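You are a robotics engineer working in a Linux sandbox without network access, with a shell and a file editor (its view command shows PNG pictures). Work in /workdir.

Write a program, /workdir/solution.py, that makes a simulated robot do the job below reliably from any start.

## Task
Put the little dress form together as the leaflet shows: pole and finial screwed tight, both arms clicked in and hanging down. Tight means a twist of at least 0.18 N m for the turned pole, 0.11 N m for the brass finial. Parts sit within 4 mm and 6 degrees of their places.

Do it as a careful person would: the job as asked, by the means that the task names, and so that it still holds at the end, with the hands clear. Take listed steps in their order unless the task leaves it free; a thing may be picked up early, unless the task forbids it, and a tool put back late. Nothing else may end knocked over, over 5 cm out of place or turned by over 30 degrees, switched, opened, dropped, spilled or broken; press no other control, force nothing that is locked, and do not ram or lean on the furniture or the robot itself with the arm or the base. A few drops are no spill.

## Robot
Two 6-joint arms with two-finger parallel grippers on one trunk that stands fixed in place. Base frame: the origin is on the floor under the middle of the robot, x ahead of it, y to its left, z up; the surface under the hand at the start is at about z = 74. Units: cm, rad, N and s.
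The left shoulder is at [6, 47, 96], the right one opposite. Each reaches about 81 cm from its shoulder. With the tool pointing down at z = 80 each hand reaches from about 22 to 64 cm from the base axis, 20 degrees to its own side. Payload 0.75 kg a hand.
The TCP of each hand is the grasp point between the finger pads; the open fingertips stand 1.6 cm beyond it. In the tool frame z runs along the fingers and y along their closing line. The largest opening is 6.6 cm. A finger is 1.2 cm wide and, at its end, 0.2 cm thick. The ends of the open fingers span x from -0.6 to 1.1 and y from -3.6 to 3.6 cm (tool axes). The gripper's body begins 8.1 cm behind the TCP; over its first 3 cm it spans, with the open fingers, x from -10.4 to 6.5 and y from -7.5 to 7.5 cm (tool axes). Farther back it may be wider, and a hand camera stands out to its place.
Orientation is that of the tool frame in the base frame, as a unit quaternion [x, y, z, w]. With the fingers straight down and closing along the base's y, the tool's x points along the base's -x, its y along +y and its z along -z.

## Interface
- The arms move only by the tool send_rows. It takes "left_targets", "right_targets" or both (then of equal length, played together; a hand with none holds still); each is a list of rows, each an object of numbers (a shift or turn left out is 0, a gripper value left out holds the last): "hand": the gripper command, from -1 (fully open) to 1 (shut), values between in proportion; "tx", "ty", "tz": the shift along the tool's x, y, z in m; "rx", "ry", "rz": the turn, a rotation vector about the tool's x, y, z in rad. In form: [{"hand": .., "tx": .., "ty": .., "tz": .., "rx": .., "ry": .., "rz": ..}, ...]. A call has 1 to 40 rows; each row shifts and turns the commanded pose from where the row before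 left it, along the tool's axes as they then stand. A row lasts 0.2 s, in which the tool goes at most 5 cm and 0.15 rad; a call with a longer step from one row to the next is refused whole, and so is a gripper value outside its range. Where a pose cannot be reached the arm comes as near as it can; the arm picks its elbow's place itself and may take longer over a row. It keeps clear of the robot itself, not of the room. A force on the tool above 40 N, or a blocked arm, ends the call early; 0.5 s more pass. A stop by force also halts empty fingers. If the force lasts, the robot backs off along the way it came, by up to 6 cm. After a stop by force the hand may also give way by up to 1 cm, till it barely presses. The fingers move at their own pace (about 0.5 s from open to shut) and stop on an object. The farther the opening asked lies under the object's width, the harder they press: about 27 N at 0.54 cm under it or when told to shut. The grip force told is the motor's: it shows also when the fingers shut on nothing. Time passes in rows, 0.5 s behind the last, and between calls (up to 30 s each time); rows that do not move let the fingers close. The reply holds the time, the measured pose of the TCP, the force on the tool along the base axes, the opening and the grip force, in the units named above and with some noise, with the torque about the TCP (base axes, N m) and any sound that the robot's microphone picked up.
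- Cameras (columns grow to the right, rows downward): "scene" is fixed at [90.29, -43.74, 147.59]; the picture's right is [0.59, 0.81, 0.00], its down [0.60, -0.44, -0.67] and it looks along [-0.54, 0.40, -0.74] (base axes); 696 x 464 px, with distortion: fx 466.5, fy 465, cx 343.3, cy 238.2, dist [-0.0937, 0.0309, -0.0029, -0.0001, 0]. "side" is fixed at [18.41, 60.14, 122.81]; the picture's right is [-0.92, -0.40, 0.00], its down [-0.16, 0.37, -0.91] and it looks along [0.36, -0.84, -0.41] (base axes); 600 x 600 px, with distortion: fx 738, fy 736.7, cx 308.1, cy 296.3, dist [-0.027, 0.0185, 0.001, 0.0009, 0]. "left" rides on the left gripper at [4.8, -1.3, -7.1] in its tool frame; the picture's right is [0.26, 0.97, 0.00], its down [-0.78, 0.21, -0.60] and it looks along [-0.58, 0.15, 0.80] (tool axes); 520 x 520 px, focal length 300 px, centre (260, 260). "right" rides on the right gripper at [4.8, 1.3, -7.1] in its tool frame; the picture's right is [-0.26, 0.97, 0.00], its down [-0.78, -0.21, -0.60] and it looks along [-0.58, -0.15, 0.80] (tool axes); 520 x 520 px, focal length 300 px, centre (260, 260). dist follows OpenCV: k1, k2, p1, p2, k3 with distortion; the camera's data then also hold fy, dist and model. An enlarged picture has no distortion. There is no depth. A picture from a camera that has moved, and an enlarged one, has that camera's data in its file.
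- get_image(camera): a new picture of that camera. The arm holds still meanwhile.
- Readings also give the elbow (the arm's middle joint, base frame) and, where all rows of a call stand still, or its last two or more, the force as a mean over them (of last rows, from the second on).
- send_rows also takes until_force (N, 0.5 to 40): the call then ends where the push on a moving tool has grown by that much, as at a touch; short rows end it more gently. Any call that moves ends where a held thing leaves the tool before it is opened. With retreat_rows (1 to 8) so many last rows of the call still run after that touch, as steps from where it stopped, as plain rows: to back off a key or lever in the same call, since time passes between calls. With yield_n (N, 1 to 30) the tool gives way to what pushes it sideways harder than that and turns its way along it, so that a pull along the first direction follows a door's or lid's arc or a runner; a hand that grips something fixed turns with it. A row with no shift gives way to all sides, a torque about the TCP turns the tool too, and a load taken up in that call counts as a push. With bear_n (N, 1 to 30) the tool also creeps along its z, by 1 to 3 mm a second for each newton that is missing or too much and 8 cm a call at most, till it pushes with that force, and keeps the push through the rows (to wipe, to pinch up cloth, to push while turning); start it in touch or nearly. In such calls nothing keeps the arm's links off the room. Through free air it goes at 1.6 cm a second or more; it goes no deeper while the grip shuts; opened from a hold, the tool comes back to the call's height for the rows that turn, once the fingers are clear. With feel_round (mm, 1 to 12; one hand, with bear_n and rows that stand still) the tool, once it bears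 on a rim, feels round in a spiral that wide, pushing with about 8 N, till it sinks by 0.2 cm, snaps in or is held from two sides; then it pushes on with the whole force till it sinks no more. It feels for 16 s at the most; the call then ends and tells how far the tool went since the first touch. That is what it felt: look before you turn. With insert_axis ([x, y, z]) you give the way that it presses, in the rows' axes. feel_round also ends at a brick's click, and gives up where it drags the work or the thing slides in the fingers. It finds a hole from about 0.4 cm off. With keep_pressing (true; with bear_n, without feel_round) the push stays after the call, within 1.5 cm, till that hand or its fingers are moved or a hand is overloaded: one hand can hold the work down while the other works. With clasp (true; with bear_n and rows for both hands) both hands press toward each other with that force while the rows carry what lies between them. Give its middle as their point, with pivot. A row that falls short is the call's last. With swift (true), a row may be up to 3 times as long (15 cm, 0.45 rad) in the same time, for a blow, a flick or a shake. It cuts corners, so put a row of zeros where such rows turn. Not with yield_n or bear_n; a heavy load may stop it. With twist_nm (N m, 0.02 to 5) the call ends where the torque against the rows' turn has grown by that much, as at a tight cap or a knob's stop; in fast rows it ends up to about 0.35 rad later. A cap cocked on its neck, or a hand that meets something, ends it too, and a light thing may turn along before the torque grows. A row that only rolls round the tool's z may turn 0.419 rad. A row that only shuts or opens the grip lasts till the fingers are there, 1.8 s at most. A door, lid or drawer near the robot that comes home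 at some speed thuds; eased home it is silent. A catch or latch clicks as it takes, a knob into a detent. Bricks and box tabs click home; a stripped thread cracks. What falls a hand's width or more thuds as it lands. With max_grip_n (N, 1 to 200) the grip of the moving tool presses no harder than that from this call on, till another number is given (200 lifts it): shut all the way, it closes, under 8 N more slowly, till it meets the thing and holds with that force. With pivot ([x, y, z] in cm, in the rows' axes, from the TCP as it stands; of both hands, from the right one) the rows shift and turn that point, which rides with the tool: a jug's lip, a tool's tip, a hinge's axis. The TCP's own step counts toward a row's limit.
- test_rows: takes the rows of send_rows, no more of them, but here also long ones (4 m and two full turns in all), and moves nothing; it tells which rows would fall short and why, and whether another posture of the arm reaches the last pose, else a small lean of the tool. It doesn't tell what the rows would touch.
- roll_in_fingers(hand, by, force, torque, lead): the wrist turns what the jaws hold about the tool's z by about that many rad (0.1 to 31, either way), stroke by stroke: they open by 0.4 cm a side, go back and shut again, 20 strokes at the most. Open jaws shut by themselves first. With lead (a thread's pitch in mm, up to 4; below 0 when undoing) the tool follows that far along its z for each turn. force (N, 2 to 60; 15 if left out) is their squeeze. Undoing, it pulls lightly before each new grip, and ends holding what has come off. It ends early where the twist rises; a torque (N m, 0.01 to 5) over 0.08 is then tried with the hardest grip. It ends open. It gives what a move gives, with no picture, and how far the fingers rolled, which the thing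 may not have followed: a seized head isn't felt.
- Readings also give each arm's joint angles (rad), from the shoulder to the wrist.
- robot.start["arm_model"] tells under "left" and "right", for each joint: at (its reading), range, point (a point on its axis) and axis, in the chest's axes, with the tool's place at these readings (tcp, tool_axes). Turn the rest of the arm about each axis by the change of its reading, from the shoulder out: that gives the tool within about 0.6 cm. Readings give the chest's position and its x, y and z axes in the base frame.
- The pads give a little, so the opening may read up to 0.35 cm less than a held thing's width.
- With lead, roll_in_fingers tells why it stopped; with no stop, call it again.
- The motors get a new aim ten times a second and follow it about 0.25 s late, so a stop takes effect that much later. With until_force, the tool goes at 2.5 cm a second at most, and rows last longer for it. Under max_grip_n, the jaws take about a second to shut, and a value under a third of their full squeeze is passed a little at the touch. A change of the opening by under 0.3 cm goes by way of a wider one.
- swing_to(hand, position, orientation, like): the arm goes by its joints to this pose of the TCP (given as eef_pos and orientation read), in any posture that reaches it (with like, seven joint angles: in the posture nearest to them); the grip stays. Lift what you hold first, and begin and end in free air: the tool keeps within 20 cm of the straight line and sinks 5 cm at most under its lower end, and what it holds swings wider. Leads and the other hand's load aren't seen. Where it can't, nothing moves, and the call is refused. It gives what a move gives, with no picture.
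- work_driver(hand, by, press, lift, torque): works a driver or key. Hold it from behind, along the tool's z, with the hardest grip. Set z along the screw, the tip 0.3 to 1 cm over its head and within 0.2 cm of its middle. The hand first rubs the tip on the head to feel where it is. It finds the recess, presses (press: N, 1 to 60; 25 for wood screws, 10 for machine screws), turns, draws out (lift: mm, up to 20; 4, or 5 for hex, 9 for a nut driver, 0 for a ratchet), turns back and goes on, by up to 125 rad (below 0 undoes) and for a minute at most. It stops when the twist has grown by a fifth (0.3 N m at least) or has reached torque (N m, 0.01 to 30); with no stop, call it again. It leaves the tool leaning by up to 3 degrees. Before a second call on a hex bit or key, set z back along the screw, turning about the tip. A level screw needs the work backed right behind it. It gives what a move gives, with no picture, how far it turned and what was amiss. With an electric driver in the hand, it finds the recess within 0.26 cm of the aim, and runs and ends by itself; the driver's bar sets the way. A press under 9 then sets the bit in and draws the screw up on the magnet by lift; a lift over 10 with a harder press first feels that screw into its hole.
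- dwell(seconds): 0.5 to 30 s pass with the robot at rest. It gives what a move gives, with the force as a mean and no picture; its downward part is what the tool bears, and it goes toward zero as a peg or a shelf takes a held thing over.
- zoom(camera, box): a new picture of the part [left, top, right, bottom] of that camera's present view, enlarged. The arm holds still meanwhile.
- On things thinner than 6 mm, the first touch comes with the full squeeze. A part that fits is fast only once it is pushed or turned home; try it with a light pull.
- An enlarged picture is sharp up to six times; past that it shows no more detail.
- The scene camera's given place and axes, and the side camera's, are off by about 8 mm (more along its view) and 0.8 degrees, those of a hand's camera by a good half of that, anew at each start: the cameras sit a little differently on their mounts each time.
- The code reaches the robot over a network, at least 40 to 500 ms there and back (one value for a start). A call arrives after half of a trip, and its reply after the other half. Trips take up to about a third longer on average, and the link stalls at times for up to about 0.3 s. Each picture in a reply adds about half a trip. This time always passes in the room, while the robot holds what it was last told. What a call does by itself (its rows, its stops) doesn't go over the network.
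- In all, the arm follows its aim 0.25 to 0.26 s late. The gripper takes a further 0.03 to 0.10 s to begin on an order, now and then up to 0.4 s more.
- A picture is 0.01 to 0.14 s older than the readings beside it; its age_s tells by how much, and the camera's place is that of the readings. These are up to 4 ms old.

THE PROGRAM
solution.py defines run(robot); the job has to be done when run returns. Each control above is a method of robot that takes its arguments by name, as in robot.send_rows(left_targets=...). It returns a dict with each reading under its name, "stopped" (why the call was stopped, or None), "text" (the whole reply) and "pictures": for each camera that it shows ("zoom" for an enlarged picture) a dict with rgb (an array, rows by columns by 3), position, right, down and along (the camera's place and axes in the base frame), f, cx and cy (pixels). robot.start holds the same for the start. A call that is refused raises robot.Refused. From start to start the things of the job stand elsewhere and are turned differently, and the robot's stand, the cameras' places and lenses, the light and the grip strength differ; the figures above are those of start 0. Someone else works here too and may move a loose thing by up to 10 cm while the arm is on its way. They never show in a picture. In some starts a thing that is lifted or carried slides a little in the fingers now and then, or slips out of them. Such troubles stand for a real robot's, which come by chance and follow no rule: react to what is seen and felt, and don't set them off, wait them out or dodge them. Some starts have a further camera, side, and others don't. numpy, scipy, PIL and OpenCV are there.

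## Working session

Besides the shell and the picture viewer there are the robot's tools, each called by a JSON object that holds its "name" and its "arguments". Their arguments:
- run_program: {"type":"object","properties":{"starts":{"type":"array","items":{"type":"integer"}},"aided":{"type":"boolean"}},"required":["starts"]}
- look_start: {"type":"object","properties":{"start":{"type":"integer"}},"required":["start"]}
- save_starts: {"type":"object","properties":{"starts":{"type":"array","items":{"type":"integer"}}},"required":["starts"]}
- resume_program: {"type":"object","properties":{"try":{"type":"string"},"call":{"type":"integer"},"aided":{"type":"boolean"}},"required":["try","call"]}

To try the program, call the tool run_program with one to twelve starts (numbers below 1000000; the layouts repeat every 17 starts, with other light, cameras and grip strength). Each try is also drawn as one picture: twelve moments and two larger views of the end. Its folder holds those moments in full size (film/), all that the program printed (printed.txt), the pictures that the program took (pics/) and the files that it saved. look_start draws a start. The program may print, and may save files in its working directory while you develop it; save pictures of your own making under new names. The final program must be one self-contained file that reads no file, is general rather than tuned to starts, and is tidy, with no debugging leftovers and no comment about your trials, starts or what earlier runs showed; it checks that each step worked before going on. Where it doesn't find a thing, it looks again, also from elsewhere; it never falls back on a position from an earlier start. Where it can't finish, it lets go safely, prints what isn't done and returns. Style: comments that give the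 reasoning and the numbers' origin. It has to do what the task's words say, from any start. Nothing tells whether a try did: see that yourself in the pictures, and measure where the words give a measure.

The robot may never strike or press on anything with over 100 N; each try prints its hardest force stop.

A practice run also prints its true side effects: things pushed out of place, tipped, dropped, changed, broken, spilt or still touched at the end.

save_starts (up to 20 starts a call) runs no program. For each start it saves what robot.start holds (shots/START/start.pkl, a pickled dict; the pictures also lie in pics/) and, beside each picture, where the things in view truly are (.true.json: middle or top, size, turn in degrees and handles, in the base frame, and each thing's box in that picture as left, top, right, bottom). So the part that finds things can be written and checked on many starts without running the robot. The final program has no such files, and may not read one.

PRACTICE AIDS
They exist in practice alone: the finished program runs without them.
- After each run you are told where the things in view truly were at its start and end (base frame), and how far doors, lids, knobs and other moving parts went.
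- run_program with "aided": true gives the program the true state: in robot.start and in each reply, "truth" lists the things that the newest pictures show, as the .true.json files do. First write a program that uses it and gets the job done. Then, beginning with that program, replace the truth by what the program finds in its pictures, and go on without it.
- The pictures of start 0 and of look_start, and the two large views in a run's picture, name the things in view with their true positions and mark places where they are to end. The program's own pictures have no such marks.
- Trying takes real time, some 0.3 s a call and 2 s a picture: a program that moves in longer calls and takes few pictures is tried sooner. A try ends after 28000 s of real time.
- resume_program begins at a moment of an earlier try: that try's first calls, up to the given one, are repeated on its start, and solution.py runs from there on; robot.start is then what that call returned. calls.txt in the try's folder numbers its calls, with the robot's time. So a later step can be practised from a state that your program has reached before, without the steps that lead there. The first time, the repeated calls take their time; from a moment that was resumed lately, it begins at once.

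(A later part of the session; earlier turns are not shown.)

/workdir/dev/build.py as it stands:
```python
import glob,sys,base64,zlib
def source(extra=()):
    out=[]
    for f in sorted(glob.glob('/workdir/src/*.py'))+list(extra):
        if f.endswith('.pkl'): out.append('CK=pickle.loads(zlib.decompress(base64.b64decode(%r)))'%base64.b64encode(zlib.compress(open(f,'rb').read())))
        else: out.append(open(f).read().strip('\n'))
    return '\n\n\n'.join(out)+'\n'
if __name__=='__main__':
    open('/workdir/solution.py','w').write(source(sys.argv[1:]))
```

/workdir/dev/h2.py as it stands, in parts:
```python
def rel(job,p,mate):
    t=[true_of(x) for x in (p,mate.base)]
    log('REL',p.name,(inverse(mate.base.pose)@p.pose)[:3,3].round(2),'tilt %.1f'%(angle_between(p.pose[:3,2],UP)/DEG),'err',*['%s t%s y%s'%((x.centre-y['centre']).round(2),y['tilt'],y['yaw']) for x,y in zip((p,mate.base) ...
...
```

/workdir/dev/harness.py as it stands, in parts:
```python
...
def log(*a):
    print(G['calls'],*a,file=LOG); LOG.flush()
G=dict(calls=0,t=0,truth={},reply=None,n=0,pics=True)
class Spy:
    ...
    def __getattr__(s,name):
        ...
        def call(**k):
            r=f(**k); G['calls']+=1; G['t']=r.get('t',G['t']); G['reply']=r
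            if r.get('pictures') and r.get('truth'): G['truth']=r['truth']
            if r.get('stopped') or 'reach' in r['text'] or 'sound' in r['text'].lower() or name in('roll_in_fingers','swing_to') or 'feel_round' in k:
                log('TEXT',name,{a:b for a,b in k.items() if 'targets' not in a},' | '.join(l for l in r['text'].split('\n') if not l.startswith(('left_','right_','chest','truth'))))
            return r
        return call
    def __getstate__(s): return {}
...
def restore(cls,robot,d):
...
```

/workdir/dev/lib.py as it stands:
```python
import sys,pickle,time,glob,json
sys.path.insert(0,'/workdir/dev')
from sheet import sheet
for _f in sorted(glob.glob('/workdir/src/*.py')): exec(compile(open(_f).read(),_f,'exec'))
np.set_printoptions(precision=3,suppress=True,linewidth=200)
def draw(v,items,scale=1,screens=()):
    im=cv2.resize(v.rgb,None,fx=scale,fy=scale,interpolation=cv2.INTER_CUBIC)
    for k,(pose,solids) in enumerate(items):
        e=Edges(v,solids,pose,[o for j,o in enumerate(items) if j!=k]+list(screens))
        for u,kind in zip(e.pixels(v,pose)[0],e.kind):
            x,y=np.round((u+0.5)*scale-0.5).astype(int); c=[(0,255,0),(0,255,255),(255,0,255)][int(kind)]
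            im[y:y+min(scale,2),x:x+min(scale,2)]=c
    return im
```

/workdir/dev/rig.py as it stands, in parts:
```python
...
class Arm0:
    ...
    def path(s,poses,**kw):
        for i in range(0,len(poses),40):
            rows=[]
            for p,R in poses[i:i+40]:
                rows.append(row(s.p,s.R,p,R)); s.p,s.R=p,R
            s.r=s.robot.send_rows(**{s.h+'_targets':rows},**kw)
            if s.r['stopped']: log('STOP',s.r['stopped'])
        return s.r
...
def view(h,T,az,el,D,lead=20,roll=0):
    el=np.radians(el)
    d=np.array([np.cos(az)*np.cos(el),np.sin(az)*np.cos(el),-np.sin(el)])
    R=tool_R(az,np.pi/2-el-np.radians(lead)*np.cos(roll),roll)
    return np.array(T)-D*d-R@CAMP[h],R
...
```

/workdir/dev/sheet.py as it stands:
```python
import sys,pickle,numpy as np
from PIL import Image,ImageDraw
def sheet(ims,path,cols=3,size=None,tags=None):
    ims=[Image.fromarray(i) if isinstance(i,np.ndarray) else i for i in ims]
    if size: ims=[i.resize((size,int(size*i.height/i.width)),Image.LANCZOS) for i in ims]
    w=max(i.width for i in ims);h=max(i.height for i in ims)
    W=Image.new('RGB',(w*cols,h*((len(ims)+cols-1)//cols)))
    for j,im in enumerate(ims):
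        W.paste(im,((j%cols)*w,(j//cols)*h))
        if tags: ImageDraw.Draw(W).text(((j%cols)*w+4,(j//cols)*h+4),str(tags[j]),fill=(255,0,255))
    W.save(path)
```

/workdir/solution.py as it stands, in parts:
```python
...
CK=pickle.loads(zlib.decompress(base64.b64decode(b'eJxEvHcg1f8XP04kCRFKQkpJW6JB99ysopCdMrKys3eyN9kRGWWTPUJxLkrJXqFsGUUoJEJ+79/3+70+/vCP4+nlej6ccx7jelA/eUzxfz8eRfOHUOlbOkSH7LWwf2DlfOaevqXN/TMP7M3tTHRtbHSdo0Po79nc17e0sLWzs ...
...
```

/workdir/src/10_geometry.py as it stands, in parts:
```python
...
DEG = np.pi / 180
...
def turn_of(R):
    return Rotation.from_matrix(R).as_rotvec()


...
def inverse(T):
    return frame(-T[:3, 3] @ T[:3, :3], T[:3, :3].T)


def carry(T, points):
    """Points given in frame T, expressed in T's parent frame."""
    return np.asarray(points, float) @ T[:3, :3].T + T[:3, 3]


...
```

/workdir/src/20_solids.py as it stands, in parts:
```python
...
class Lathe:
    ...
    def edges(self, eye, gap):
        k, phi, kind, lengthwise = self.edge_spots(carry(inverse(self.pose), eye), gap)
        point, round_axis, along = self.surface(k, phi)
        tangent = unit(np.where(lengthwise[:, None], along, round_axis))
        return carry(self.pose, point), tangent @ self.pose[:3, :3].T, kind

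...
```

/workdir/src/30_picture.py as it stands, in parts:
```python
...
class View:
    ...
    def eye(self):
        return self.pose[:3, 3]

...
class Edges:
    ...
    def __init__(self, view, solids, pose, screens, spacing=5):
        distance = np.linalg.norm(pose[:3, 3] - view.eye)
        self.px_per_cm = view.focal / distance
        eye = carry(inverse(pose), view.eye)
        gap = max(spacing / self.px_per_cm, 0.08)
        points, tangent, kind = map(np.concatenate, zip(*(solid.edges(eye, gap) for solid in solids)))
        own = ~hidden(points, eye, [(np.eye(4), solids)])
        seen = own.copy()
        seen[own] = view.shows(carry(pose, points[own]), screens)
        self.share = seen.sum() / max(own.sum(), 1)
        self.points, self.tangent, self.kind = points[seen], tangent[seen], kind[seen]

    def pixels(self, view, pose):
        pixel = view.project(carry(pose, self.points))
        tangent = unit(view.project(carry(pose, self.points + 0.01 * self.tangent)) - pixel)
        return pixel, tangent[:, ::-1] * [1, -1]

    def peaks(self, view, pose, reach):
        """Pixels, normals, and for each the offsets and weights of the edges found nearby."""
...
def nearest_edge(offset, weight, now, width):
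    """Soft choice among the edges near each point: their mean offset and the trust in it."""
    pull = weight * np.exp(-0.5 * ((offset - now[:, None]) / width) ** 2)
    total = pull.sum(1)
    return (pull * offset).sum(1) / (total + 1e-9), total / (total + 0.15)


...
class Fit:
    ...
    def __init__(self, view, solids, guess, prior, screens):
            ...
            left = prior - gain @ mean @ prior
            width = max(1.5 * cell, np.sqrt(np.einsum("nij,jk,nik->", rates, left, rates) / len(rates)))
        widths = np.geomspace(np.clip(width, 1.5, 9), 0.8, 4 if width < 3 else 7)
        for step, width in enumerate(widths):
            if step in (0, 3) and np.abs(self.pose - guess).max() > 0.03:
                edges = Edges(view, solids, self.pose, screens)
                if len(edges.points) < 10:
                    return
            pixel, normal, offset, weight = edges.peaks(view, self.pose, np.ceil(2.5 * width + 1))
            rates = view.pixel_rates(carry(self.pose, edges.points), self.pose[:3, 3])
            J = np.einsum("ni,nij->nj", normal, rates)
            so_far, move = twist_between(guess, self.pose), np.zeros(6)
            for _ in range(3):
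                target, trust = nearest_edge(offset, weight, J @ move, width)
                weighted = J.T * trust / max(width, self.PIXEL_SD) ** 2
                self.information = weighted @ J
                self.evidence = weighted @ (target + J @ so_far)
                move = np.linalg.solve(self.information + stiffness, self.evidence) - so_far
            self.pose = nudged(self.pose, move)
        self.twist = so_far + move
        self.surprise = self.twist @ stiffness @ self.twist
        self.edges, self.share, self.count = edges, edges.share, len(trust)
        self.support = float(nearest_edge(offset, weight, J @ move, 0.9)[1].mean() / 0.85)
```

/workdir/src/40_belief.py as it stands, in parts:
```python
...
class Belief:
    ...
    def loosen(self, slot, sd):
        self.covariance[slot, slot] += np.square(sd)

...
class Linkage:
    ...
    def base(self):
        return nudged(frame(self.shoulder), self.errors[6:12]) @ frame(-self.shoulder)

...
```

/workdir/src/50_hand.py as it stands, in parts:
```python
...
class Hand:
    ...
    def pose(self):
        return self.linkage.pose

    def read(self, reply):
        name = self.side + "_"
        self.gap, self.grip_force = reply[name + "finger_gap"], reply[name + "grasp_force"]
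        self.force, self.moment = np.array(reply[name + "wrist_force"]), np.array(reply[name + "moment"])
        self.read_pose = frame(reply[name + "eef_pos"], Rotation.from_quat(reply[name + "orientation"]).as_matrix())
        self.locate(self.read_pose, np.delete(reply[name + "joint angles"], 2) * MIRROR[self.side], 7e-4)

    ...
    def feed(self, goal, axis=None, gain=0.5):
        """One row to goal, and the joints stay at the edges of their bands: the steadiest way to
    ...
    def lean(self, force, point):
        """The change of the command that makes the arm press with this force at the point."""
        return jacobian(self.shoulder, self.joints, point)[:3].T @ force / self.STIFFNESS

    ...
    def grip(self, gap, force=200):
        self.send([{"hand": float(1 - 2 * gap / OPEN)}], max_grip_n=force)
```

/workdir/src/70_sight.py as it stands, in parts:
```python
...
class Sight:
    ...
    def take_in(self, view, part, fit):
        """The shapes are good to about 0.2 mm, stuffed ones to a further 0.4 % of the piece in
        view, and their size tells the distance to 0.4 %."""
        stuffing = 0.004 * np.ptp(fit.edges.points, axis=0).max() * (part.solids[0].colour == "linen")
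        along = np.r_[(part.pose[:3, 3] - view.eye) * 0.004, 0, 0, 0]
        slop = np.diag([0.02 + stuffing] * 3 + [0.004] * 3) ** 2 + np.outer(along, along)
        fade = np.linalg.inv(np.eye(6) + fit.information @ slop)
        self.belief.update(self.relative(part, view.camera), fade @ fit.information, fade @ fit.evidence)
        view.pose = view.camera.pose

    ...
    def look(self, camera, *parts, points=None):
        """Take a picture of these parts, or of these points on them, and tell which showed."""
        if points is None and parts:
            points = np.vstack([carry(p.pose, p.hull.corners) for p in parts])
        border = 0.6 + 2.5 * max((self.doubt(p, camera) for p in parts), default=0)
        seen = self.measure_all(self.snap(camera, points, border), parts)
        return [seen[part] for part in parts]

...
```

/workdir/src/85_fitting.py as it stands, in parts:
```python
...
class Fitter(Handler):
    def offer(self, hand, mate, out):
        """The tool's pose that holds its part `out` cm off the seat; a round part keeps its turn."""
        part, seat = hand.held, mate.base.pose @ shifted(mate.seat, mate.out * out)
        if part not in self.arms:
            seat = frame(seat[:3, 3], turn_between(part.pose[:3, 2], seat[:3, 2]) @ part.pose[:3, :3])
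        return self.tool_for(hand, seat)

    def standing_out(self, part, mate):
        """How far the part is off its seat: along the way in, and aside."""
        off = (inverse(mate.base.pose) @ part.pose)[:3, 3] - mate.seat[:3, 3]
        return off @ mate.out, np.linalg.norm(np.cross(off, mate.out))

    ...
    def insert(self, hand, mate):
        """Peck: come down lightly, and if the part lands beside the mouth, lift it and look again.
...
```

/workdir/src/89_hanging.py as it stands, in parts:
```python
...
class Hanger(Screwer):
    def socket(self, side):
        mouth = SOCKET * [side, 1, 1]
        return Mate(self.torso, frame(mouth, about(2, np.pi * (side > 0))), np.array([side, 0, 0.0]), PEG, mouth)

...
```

```bash
cd /workdir && python3 - <<'E'
s=open('src/30_picture.py').read()
s=s.replace('''        points, tangent, kind = map(np.concatenate, zip(*(solid.edges(eye, gap) for solid in solids)))
''','''        found = [solid.edges(eye, gap) for solid in solids]
        points, tangent, kind = map(np.concatenate, zip(*found))
        stuffed = np.repeat([solid.colour == "linen" for solid in solids], [len(f[0]) for f in found])
''')
s=s.replace('''        self.points, self.tangent, self.kind = points[seen], tangent[seen], kind[seen]
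''','''        self.points, self.tangent, self.kind = points[seen], tangent[seen], kind[seen]
        # The shapes are good to about 0.12 mm, stuffed ones to 0.4 mm. Such an error runs on
        # along an edge for 1 and 2.5 cm, so the points there share it.
        self.blur = np.where(stuffed[seen], 0.04, 0.012) * view.focal / np.linalg.norm(self.points - eye, axis=1)
        self.shared_variance = self.blur ** 2 * np.maximum(np.where(stuffed[seen], 2.5, 1) / gap, 1)
''')
s=s.replace("now[:, None]) / width) ** 2)","now[:, None]) / width[:, None]) ** 2)")
s=s.replace("edges.peaks(view, self.pose, np.ceil(2.5 * width + 1))","edges.peaks(view, self.pose, np.ceil(2.5 * wide.max() + 1))")
s=s.replace("""            pixel, normal, offset, weight = edges.peaks(""","""            wide = np.hypot(width, edges.blur)
            pixel, normal, offset, weight = edges.peaks(""")
s=s.replace("nearest_edge(offset, weight, J @ move, width)","nearest_edge(offset, weight, J @ move, wide)")
s=s.replace("J.T * trust / max(width, self.PIXEL_SD) ** 2","J.T * trust / (max(width, self.PIXEL_SD) ** 2 + edges.shared_variance)")
s=s.replace("nearest_edge(offset, weight, J @ move, 0.9)[1]","nearest_edge(offset, weight, J @ move, np.hypot(0.85, edges.blur))[1]")
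open('src/30_picture.py','w').write(s)
s=open('src/70_sight.py').read()
a=s.index('        """The shapes are good to about');b=s.index('        fade = np.linalg.inv')
s=s[:a]+'''        """A whole fit may be off by 0.2 mm and 4 mrad, and its size tells the distance to 0.4 %."""
        along = np.r_[(part.pose[:3, 3] - view.eye) * 0.004, 0, 0, 0]
        slop = np.diag([0.02] * 3 + [0.004] * 3) ** 2 + np.outer(along, along)
'''+s[b:]
open('src/70_sight.py','w').write(s)
E
timeout 300 python3 dev/t_ekf.py 2>&1 | tail -30 | cut -c1-200; ls runs/027_start0/pics | tail; cat runs/027_start0/pics/$(ls runs/027_start0/pics | tail -2 | head -1) | head -c 600
```

```text
4.0823047161102295 112
[-0.022  0.01  -0.008  0.061 -0.019  0.016 -0.479 -0.118  0.02   0.004 -0.006 -0.   ] [0.001 0.002 0.001 0.001 0.001 0.003 0.054 0.057 0.052 0.001 0.001 0.   ] [ 4.788 -0.881 -7.478]
[ 0.006 -0.004  0.004 -0.011 -0.013 -0.049  0.072 -0.185 -0.199  0.003  0.004  0.   ] [0.001 0.002 0.001 0.001 0.001 0.003 0.065 0.058 0.062 0.001 0.001 0.   ] [ 5.157  1.136 -7.923]
556_zoom.json
556_zoom.png
559_zoom.json
559_zoom.png
560_zoom.json
560_zoom.png
563_zoom.json
563_zoom.png
564_zoom.json
564_zoom.png
{"position": [39.97, 8.32, 114.89], "right": [-0.9499, -0.3127, -0.0082], "down": [-0.2553, 0.76, 0.5977], "along": [-0.1807, 0.5698, -0.8017], "f": 626.7, "cx": 27.1, "cy": 543.0, "age_s": 0.044}
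```

```bash
cd /workdir && cat > dev/e5.py <<'E'
def main(robot):
    job=restore(Hanger,robot,CK);S=job.sight;job.room.leaflet_x=lambda y:62.
    h=job.right;o=job.left;p=job.arms[1];mate=job.socket(1)
    log([k for k in robot.start if not k.startswith(('left','right'))])
    job.belief.loosen(p.slot,[.25,.05,.25,.08,.07,.02]);job.belief.loosen(job.torso.slot,[.1,.1,.05,.007,.007,.02]);job.belief.loosen(job.foot.slot,[.1,.1,0,0,0,0])
    def see():
        for c in(o.camera,h.camera): S.look(c,p,job.torso,points=carry(job.torso.pose,mate.mouth)+3.5*np.vstack([np.eye(3),-np.eye(3)]))
        rel(job,p,mate);log('rot',turn_of((inverse(job.torso.pose@mate.seat)@p.pose)[:3,:3])/DEG)
    see()
    for out in(1.7,1.5,1.3): h.feed(job.offer(h,mate,out))
    see()
    axis=-job.torso.pose[:3,0]
    for out in(1.15,.95,.75,.5,.25,0):
        h.feed(job.offer(h,mate,out),axis,.3);log('out',job.standing_out(p,mate),'F',h.force@axis)
    see()
    mouth=carry(job.torso.pose,mate.mouth);base={x:x.command.copy() for x in(h,o)}
    for F in(1,2,3,4,6,8,10,12,14,16):
        rows={}
        for x,f,pt in((h,F*axis,mouth),(o,-.77*F*axis,o.pose[:3,3])):
            c=base[x]+x.lean(f,pt);rows[x.side+'_targets']=x.rows([c])+[{}];x.command=c
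        r=robot.send_rows(**rows)
        for x in(h,o): x.read(r)
        log(F,'r',h.pose[:3,3].round(2),'F %.1f'%(h.force@axis),'l',o.pose[:3,3].round(2),'F %.1f'%(o.force@axis),'gap',h.gap,[(k,r[k]) for k in r if 'sound' in k])
        if F in(4,8,12,16) or 'click' in r['text']:
            job.belief.loosen(job.torso.slot,[.1,.1,.05,.01,.01,.02]);job.belief.loosen(p.slot,[.1,.1,.1,.03,.03,.03]);see()
        if 'click' in r['text']: log(r['text'][-300:]);break
    for k in(.6,.3,0):
        rows={}
        for x,f,pt in((h,k*F*axis,mouth),(o,-.77*k*F*axis,o.pose[:3,3])):
            c=base[x]+x.lean(f,pt);rows[x.side+'_targets']=x.rows([c])+[{}];x.command=c
        r=robot.send_rows(**rows)
        for x in(h,o): x.read(r)
    h.grip(2.8);see()
E
python3 dev/build.py dev/harness.py runs/027_start0/ck_peg.pkl dev/h2.py dev/e5.py
```

```text
(no output)
```

{"name": "resume_program", "arguments": {"try": "027_start0", "call": 503, "aided": true}}

```text
start 0: the program ran to its end; ended at 897 s after 39 calls; force stops 0; side effects: df finial is still touched; picture: runs/028_start0/film.png
truly, at the start (base frame, cm): iron foot middle [42.3, -12.1, 76.0], turned -92.0 degrees; pin dish middle [54.9, 4.4, 74.7], turned 68.0 degrees; brass collar middle [56.3, -4.2, 74.7], turned 36.0 degrees; linen torso middle [33.9, -28.5, 84.9], turned 128.0 degrees; neck cap middle [31.9, -2.2, 74.5], turned -25.0 degrees; padded arm middle [51.2, -27.0, 74.9], turned -5.0 degrees; padded arm middle [49.1, -21.1, 74.9], turned -180.0 degrees; turned pole middle [47.8, -0.9, 80.3], turned -90.0 degrees; brass finial middle [30.3, -9.9, 75.8], turned -157.0 degrees; full bobbin middle [50.5, 14.7, 74.6], turned -90.0 degrees; full bobbin middle [50.5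, 20.0, 74.6], turned -90.0 degrees; cotton reel middle [56.5, 14.7, 76.2], turned -90.0 degrees; satin ribbon reel middle [52.0, -59.2, 77.1], turned 155.0 degrees; cotton reel middle [56.5, 20.0, 76.2], turned -90.0 degrees; full bobbin middle [50.5, 25.3, 74.6], turned -90.0 degrees
truly, at the end (base frame, cm): iron foot middle [39.0, 13.2, 76.8], turned 163.0 degrees; pin dish middle [39.1, 13.2, 77.7], turned 61.0 degrees; linen torso middle [41.2, 15.6, 95.9], turned -150.0 degrees; neck cap middle [42.2, 16.9, 105.3], turned 91.0 degrees; padded arm middle [51.2, -27.0, 74.9], turned -5.0 degrees; padded arm middle [29.7, 13.5, 74.9], turned 50.0 degrees; turned pole middle [39.8, 14.0, 83.6], turned 87.0 degrees; brass finial middle [42.5, 17.3, 107.6], turned -71.0 degrees; full bobbin middle [50.5, 14.7, 74.6], turned -90.0 degrees; full bobbin middle [50.5, 20.0, 74.6], turned -90.0 degrees; cotton reel middle [56.5, 14.7, 76.2], turned -90.0 degrees; cotton reel middle [56.5, 20.0, 76.2], turned -90.0 degrees; full bobbin middle [50.5, 25.3, 74.6], turned -90.0 degrees; cotton reel middle [56.5, 25.3, 76.2], turned -90.0 degrees; full bobbin middle [50.5, 30.6, 74.6], turned -90.0 degrees; cotton reel middle [56.5, 30.6, 76.2], turned -90.0 degrees
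```

```bash
cd /workdir; cut -c1-200 runs/028_start0/log.txt | grep -v "follow5" | tail -70
```

```text
503 ['stopped', 'text', 't', 'chest position', 'chest axes', 'truth', 'pictures', 'arm_model']
504 v504_left f678 torso 0.89/1/0.4, foot 1.00/4/0.1 d[ 0.09 -0.16 -0.  ], cap 0.93/0/0.3, finial 0.81/0/0.3, arm 0.91/6/0.7 d[ 0.22 -0.21  0.  ]
505 v505_right f497 torso 0.91/1/0.2, arm 0.89/2/0.4
505 REL padded arm [ 6.81  0.5  15.48] tilt 4.1 err [ 0.01 -0.13  0.14] t91 y-64.0 [-0.11 -0.07  0.14] t0 y-151.0
505 rot [-3.934 -0.51  -2.859]
506  r feed 31.64 8.30 98.04 F -4 -4 1.9
507  r feed 31.96 8.48 97.87 F -6 -4 1.5
508  r feed 32.00 8.49 97.86 F -3 -3 1.1
509 v509_left f830 torso 0.91/0/0.4, foot 1.00/4/0.1 d[ 0.06 -0.16 -0.  ], arm 0.92/2/0.6, cap 0.99/0/0.2, finial 0.91/0/0.1
510 v510_right f513 torso 0.88/1/0.2, arm 0.93/0/0.4
510 REL padded arm [ 6.33  0.23 15.7 ] tilt 0.1 err [-0.04 -0.21  0.04] t90 y-61.0 [-0.11 -0.07  0.13] t0 y-151.0
510 rot [ 0.231 -0.076 -0.136]
511  r feed 32.26 8.63 97.68 F -6 -6 0.9
511 out (np.float64(1.0656107193316018), np.float64(0.08083532363235509)) F -7.535372261083343
512  r feed 32.45 8.74 97.69 F -4 -5 1.4
512 out (np.float64(0.8464710521390657), np.float64(0.09615278131848722)) F -6.088214403912768
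513  r feed 32.61 8.76 97.66 F -6 -5 1.0
513 out (np.float64(0.6953058056539945), np.float64(0.10705905663268747)) F -7.145120193814183
514  r feed 32.75 8.92 97.66 F -6 -5 -0.2
514 out (np.float64(0.5028578623157216), np.float64(0.05508983429919189)) F -7.3764390890899
515  r feed 32.91 9.05 97.64 F -6 -7 0.2
515 out (np.float64(0.293685551051027), np.float64(0.0436678002467875)) F -8.19660784594923
516  r feed 33.10 9.21 97.65 F -7 -8 1.9
516 out (np.float64(0.047166727015635956), np.float64(0.08077244175218086)) F -9.735410813333054
517 v517_left f834 torso 0.93/6/0.4, arm 0.96/0/0.4, foot 1.01/3/0.1 d[ 0.05 -0.17 -0.  ], cap 0.93/9/0.2, finial 0.60/0/0.1
518 v518_right f524 torso 0.81/8/0.1, arm 0.95/0/0.3
518 REL padded arm [ 5.04  0.1  15.52] tilt 0.2 err [ 0.04 -0.17  0.06] t90 y-61.0 [-0.1  -0.16  0.14] t0 y-151.0
518 rot [0.059 0.01  0.106]
519 1 r [33.19  9.21 97.62] F -6.6 l [ 38.41  13.17 107.93] F 0.3 gap 1.8 []
520 2 r [33.19  9.2  97.61] F -6.1 l [ 38.42  13.2  107.94] F 2.8 gap 1.8 []
521 3 r [33.2   9.23 97.62] F -7.7 l [ 38.4   13.21 107.92] F 1.7 gap 1.8 []
522 4 r [33.26  9.24 97.59] F -7.5 l [ 38.46  13.14 107.91] F 6.7 gap 1.8 []
523 v523_left f772 torso 0.92/0/0.4, foot 1.00/3/0.1 d[ 0.04 -0.17 -0.  ], arm 0.94/1/0.4, cap 0.97/0/0.3, finial 0.85/0/0.2
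524 v524_right f497 torso 0.89/2/0.1, arm 0.97/1/0.3
524 REL padded arm [ 4.98  0.17 15.48] tilt 0.4 err [-0.02 -0.19  0.11] t90 y-61.0 [-0.05 -0.12  0.14] t0 y-151.0
524 rot [-0.184  0.053 -0.319]
525 6 r [33.26  9.24 97.59] F -7.9 l [ 38.47  13.15 107.9 ] F 6.8 gap 1.8 []
526 8 r [33.21  9.3  97.57] F -10.0 l [ 38.42  13.22 107.93] F 9.8 gap 1.8 []
527 v527_left f765 torso 0.91/0/0.4, foot 1.01/2/0.1 d[ 0.07 -0.14 -0.  ], arm 0.94/0/0.4, cap 1.00/0/0.2, finial 0.87/0/0.2
528 v528_right f495 torso 0.84/1/0.1, arm 0.97/1/0.3
528 REL padded arm [ 4.96  0.18 15.49] tilt 0.6 err [ 0.02 -0.13  0.11] t90 y-61.0 [-0.04 -0.07  0.03] t0 y-151.0
528 rot [-0.282  0.008 -1.026]
529 10 r [33.21  9.32 97.55] F -15.2 l [ 38.4   13.2  107.92] F 12.4 gap 1.8 []
530 12 r [33.23  9.34 97.54] F -15.8 l [ 38.4   13.2  107.91] F 15.3 gap 1.81 []
531 v531_left f761 torso 0.88/0/0.4, foot 1.00/3/0.1 d[ 0.12 -0.12 -0.  ], arm 0.96/1/0.4, cap 0.96/0/0.2, finial 0.84/0/0.2
532 v532_right f495 torso 0.90/1/0.1, arm 0.99/1/0.3
532 REL padded arm [ 4.98  0.12 15.49] tilt 1.0 err [ 0.06 -0.07  0.09] t90 y-61.0 [-0.11 -0.05  0.03] t0 y-151.0
532 rot [-0.349 -0.429 -0.213]
533 14 r [33.22  9.37 97.52] F -21.6 l [ 38.36  13.19 107.91] F 17.3 gap 1.81 []
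534 TEXT send_rows {} t: 891.9 | left joints allow a turn about the tool's z of: [5.411, -0.524] | right joints allow a turn about the tool's z of: [1.745, -4.189] | stops so far: 1 | stopped in row 2
534 16 r [33.15  9.27 97.61] F -7.4 l [ 38.37  13.19 107.9 ] F 1.5 gap 1.81 []
535 v535_left f761 torso 0.90/0/0.4, foot 1.00/3/0.1 d[ 0.15 -0.12 -0.  ], arm 0.94/1/0.4 d[0.04 0.08 0.02], cap 0.98/0/0.2, finial 0.85/0/0.2
536 v536_right f495 torso 0.83/0/0.1, arm 0.89/2/0.4
536 REL padded arm [ 5.02  0.15 15.52] tilt 0.7 err [ 0.05 -0.07  0.12] t90 y-62.0 [-0.04 -0.07  0.13] t1 y-152.0
536 rot [-0.064 -0.164  0.606]
540  r grip1 23.54 11.37 97.10 F 3 6 -1.6 gap 2.81 0.0
541 v541_left f776 torso 0.19/1/0.4, cap 0.41/6/0.5 d[-0.17  0.18 -0.01], finial 0.29/5/0.4 d[ 0.2  -0.08 -0.05]
542 v542_right f300 arm 0.21/1/1.0
542 REL padded arm [12.69 -6.57 15.14] tilt 1.8 err [-6.08 -1.16 18.23] t90 y50.0 [-2.74 -2.57 -0.47] t10 y-150.0
542 rot [ 0.483 -1.604 12.925]
```

```bash
cd /workdir && grep "534 TEXT" runs/028_start0/log.txt | cut -c150-900; tail -12 runs/028_start0/calls.txt | cut -c1-200; python3 - <<'E'
import cv2,numpy as np
d='runs/028_start0/'
ims=[cv2.imread(d+n+'.jpg') for n in('v517_left','v518_right','v535_left','v536_right')]
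cv2.imwrite('/tmp/s.png',np.vstack([np.hstack(ims[:2]),np.hstack(ims[2:])]))
E
```

```text
1.745, -4.189] | stops so far: 1 | stopped in row 2 (right hand): the arm was blocked; the commanded pose is now the measured one
531 889.2 s zoom
532 889.6 s zoom
533 890.8 s send_rows
534 891.9 s send_rows
535 892.0 s zoom
536 892.4 s zoom
537 893.6 s send_rows
538 894.6 s send_rows
539 895.6 s send_rows
540 896.6 s send_rows
541 896.7 s zoom
542 897.1 s get_image
```

View /tmp/s.png

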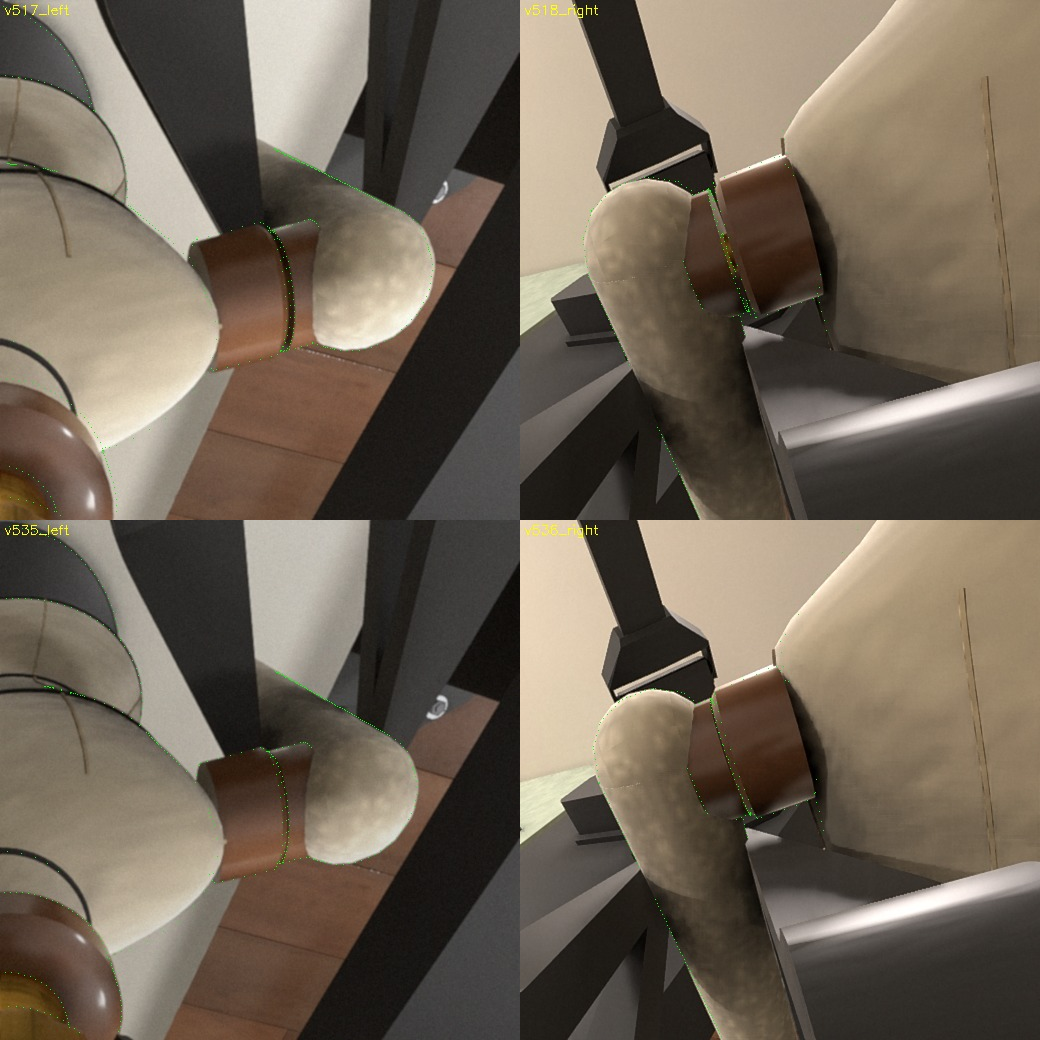

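```bash
cd /workdir && python3 - <<'E'
s=open('dev/harness.py').read()
a=s.index("            if r.get('stopped') or 'reach'");b=s.index("            return r\n        return call")
s=s[:a]+'''            odd=[l for l in r['text'].split('\\n') if l.strip() and not l.startswith(('left_','right_','chest','truth','t:','left joints allow','right joints allow','stops so far'))]
            odd=[l for l in odd if not (name in('zoom','get_image','swing_to','dwell') and not r.get('stopped') and G.get('quiet',1))]
            if odd: log('TEXT',name,' | '.join(odd)[:400],[(k,r[k]) for k in r if not k.startswith(('left','right','chest','truth','text','pictures')) and k not in('t','stopped')])
'''+s[b:]
open('dev/harness.py','w').write(s)
s=open('dev/e5.py').read()
s=s.replace("for F in(1,2,3,4,6,8,10,12,14,16):","for F in(1,2,3,4,6,8):")
s=s.replace("    h.grip(2.8);see()\n","""    for F in(-1,-2,-3,-4,-5,-6,-8,-10):
        rows={}
        for x,f,pt in((h,(F-4)*axis,mouth),(o,-.77*F*axis,o.pose[:3,3])):
            c=base[x]+x.lean(f,pt);rows[x.side+'_targets']=x.rows([c])+[{}];x.command=c
        r=robot.send_rows(**rows)
        for x in(h,o): x.read(r)
        log(F,'r',h.pose[:3,3].round(2),'F %.1f'%(h.force@axis),'l',o.pose[:3,3].round(2),'F %.1f'%(o.force@axis),job.standing_out(p,mate))
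        if job.standing_out(p,mate)[0]>.6: break
""")
open('dev/e5.py','w').write(s)
E
python3 dev/build.py dev/harness.py runs/027_start0/ck_peg.pkl dev/h2.py dev/e5.py
```

```text
(no output)
```

{"name": "resume_program", "arguments": {"try": "027_start0", "call": 503, "aided": true}}

```text
start 0: the program ran to its end; ended at 891 s after 29 calls; force stops 0; side effects: df arm right is still touched; df finial is still touched; picture: runs/029_start0/film.png
truly, at the start (base frame, cm): iron foot middle [42.3, -12.1, 76.0], turned -92.0 degrees; pin dish middle [54.9, 4.4, 74.7], turned 68.0 degrees; brass collar middle [56.3, -4.2, 74.7], turned 36.0 degrees; linen torso middle [33.9, -28.5, 84.9], turned 128.0 degrees; neck cap middle [31.9, -2.2, 74.5], turned -25.0 degrees; padded arm middle [51.2, -27.0, 74.9], turned -5.0 degrees; padded arm middle [49.1, -21.1, 74.9], turned -180.0 degrees; turned pole middle [47.8, -0.9, 80.3], turned -90.0 degrees; brass finial middle [30.3, -9.9, 75.8], turned -157.0 degrees; full bobbin middle [50.5, 14.7, 74.6], turned -90.0 degrees; full bobbin middle [50.5, 20.0, 74.6], turned -90.0 degrees; cotton reel middle [56.5, 14.7, 76.2], turned -90.0 degrees; satin ribbon reel middle [52.0, -59.2, 77.1], turned 155.0 degrees; cotton reel middle [56.5, 20.0, 76.2], turned -90.0 degrees; full bobbin middle [50.5, 25.3, 74.6], turned -90.0 degrees
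truly, at the end (base frame, cm): iron foot middle [38.5, 13.0, 76.0], turned 160.0 degrees; pin dish middle [38.5, 13.0, 76.9], turned 58.0 degrees; linen torso middle [38.5, 13.0, 95.3], turned -153.0 degrees; neck cap middle [38.4, 13.0, 104.9], turned 87.0 degrees; padded arm middle [51.2, -27.0, 74.9], turned -5.0 degrees; padded arm middle [32.8, 10.2, 93.6], turned -61.0 degrees; turned pole middle [38.5, 13.0, 82.9], turned 84.0 degrees; brass finial middle [38.5, 13.1, 107.2], turned -74.0 degrees; full bobbin middle [50.5, 14.7, 74.6], turned -90.0 degrees; full bobbin middle [50.5, 20.0, 74.6], turned -90.0 degrees; cotton reel middle [56.5, 14.7, 76.2], turned -90.0 degrees; full bobbin middle [50.5, 25.3, 74.6], turned -90.0 degrees; cotton reel middle [56.5, 20.0, 76.2], turned -90.0 degrees; cotton reel middle [56.5, 25.3, 76.2], turned -90.0 degrees; full bobbin middle [50.5, 30.6, 74.6], turned -90.0 degrees; cotton reel middle [56.5, 30.6, 76.2], turned -90.0 degrees
```

```bash
cd /workdir; cut -c1-260 runs/029_start0/log.txt | grep -v "follow5\| v5\| feed\| rot" | tail -50
```

```text
503 ['stopped', 'text', 't', 'chest position', 'chest axes', 'truth', 'pictures', 'arm_model']
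505 REL padded arm [ 6.8   0.49 15.48] tilt 4.1 err [ 0.01 -0.12  0.14] t91 y-64.0 [-0.12 -0.08  0.14] t0 y-151.0
510 REL padded arm [ 6.3   0.19 15.65] tilt 0.2 err [-0.03 -0.19  0.09] t90 y-61.0 [-0.12 -0.07  0.13] t0 y-151.0
511 out (np.float64(1.1450636640308787), np.float64(0.06400611476939026)) F -7.535541303111451
512 out (np.float64(0.9305348826008029), np.float64(0.07991578874868918)) F -6.137363841567787
513 out (np.float64(0.7223889320377381), np.float64(0.07158446333669592)) F -7.106929511628218
514 out (np.float64(0.4901104000363219), np.float64(0.05018707934253553)) F -7.376504194710753
515 out (np.float64(0.30313746964633026), np.float64(0.0513517159594144)) F -8.099241738850214
516 out (np.float64(0.056142413669981295), np.float64(0.08433195898069369)) F -9.36594618870949
518 REL padded arm [ 5.02  0.08 15.52] tilt 0.2 err [ 0.05 -0.16  0.06] t90 y-61.0 [-0.11 -0.16  0.14] t0 y-151.0
519 TEXT send_rows heard: snap [('heard', 'snap')]
519 1 r [33.2   9.22 97.62] F -7.0 l [ 38.43  13.19 107.94] F 0.4 gap 1.8 []
520 2 r [33.19  9.23 97.62] F -1.4 l [ 38.42  13.21 107.93] F 1.4 gap 1.8 []
521 3 r [33.21  9.24 97.62] F -7.2 l [ 38.39  13.23 107.93] F 2.1 gap 1.8 []
522 4 r [33.26  9.25 97.59] F -6.6 l [ 38.46  13.16 107.92] F 6.1 gap 1.8 []
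524 REL padded arm [ 4.98  0.13 15.48] tilt 0.6 err [ 0.01 -0.14  0.11] t90 y-61.0 [-0.05 -0.1   0.14] t0 y-151.0
525 6 r [33.25  9.26 97.58] F -8.6 l [ 38.45  13.18 107.91] F 5.3 gap 1.8 []
526 8 r [33.25  9.3  97.58] F -11.6 l [ 38.46  13.18 107.92] F 9.2 gap 1.8 []
528 REL padded arm [ 5.    0.14 15.47] tilt 0.5 err [ 0.05 -0.11  0.09] t90 y-61.0 [-0.1  -0.06  0.03] t0 y-151.0
532 TEXT send_rows heard: pop [('heard', 'pop')]
532 -1 r [32.71  9.09 97.67] F 1.3 l [ 38.44  13.08 107.93] F 0.9 (np.float64(0.6198095391466509), np.float64(0.12724715910252501))
```

```bash
cd /workdir
python3 - <<'E'
import sys;sys.path.insert(0,'dev')
from sheet import sheet
from PIL import Image
sheet([Image.open(f'shots/{i}/pics/000_scene.png') for i in (1,3,5,6,8,10,11,13,15)],'/tmp/s.png',3,460)
E
```

```text
(no output)
```

{"name": "save_starts", "arguments": {"starts": [17,18,19,20,21,22,23,24,25,26,27,28,29,30,31,32,33]}}

```text
shots/17: start.pkl, pics/000_scene.true.json, pics/000_right.true.json, pics/000_left.true.json, pics/000_side.true.json
shots/18: start.pkl, pics/000_scene.true.json, pics/000_right.true.json, pics/000_left.true.json, pics/000_side.true.json
shots/19: start.pkl, pics/000_scene.true.json, pics/000_right.true.json, pics/000_left.true.json, pics/000_side.true.json
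shots/20: start.pkl, pics/000_scene.true.json, pics/000_right.true.json, pics/000_left.true.json, pics/000_side.true.json
shots/21: start.pkl, pics/000_scene.true.json, pics/000_right.true.json, pics/000_left.true.json, pics/000_side.true.json
shots/22: start.pkl, pics/000_scene.true.json, pics/000_right.true.json, pics/000_left.true.json, pics/000_side.true.json
shots/23: start.pkl, pics/000_scene.true.json, pics/000_right.true.json, pics/000_left.true.json, pics/000_side.true.json
shots/24: start.pkl, pics/000_scene.true.json, pics/000_right.true.json, pics/000_left.true.json, pics/000_side.true.json
shots/25: start.pkl, pics/000_scene.true.json, pics/000_right.true.json, pics/000_left.true.json, pics/000_side.true.json
shots/26: start.pkl, pics/000_scene.true.json, pics/000_right.true.json, pics/000_left.true.json, pics/000_side.true.json
shots/27: start.pkl, pics/000_scene.true.json, pics/000_right.true.json, pics/000_left.true.json, pics/000_side.true.json
shots/28: start.pkl, pics/000_scene.true.json, pics/000_right.true.json, pics/000_left.true.json, pics/000_side.true.json
shots/29: start.pkl, pics/000_scene.true.json, pics/000_right.true.json, pics/000_left.true.json, pics/000_side.true.json
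shots/30: start.pkl, pics/000_scene.true.json, pics/000_right.true.json, pics/000_left.true.json, pics/000_side.true.json
shots/31: start.pkl, pics/000_scene.true.json, pics/000_right.true.json, pics/000_left.true.json, pics/000_side.true.json
shots/32: start.pkl, pics/000_scene.true.json, pics/000_right.true.json, pics/000_left.true.json, pics/000_side.true.json
shots/33: start.pkl, pics/000_scene.true.json, pics/000_right.true.json, pics/000_left.true.json, pics/000_side.true.json
```

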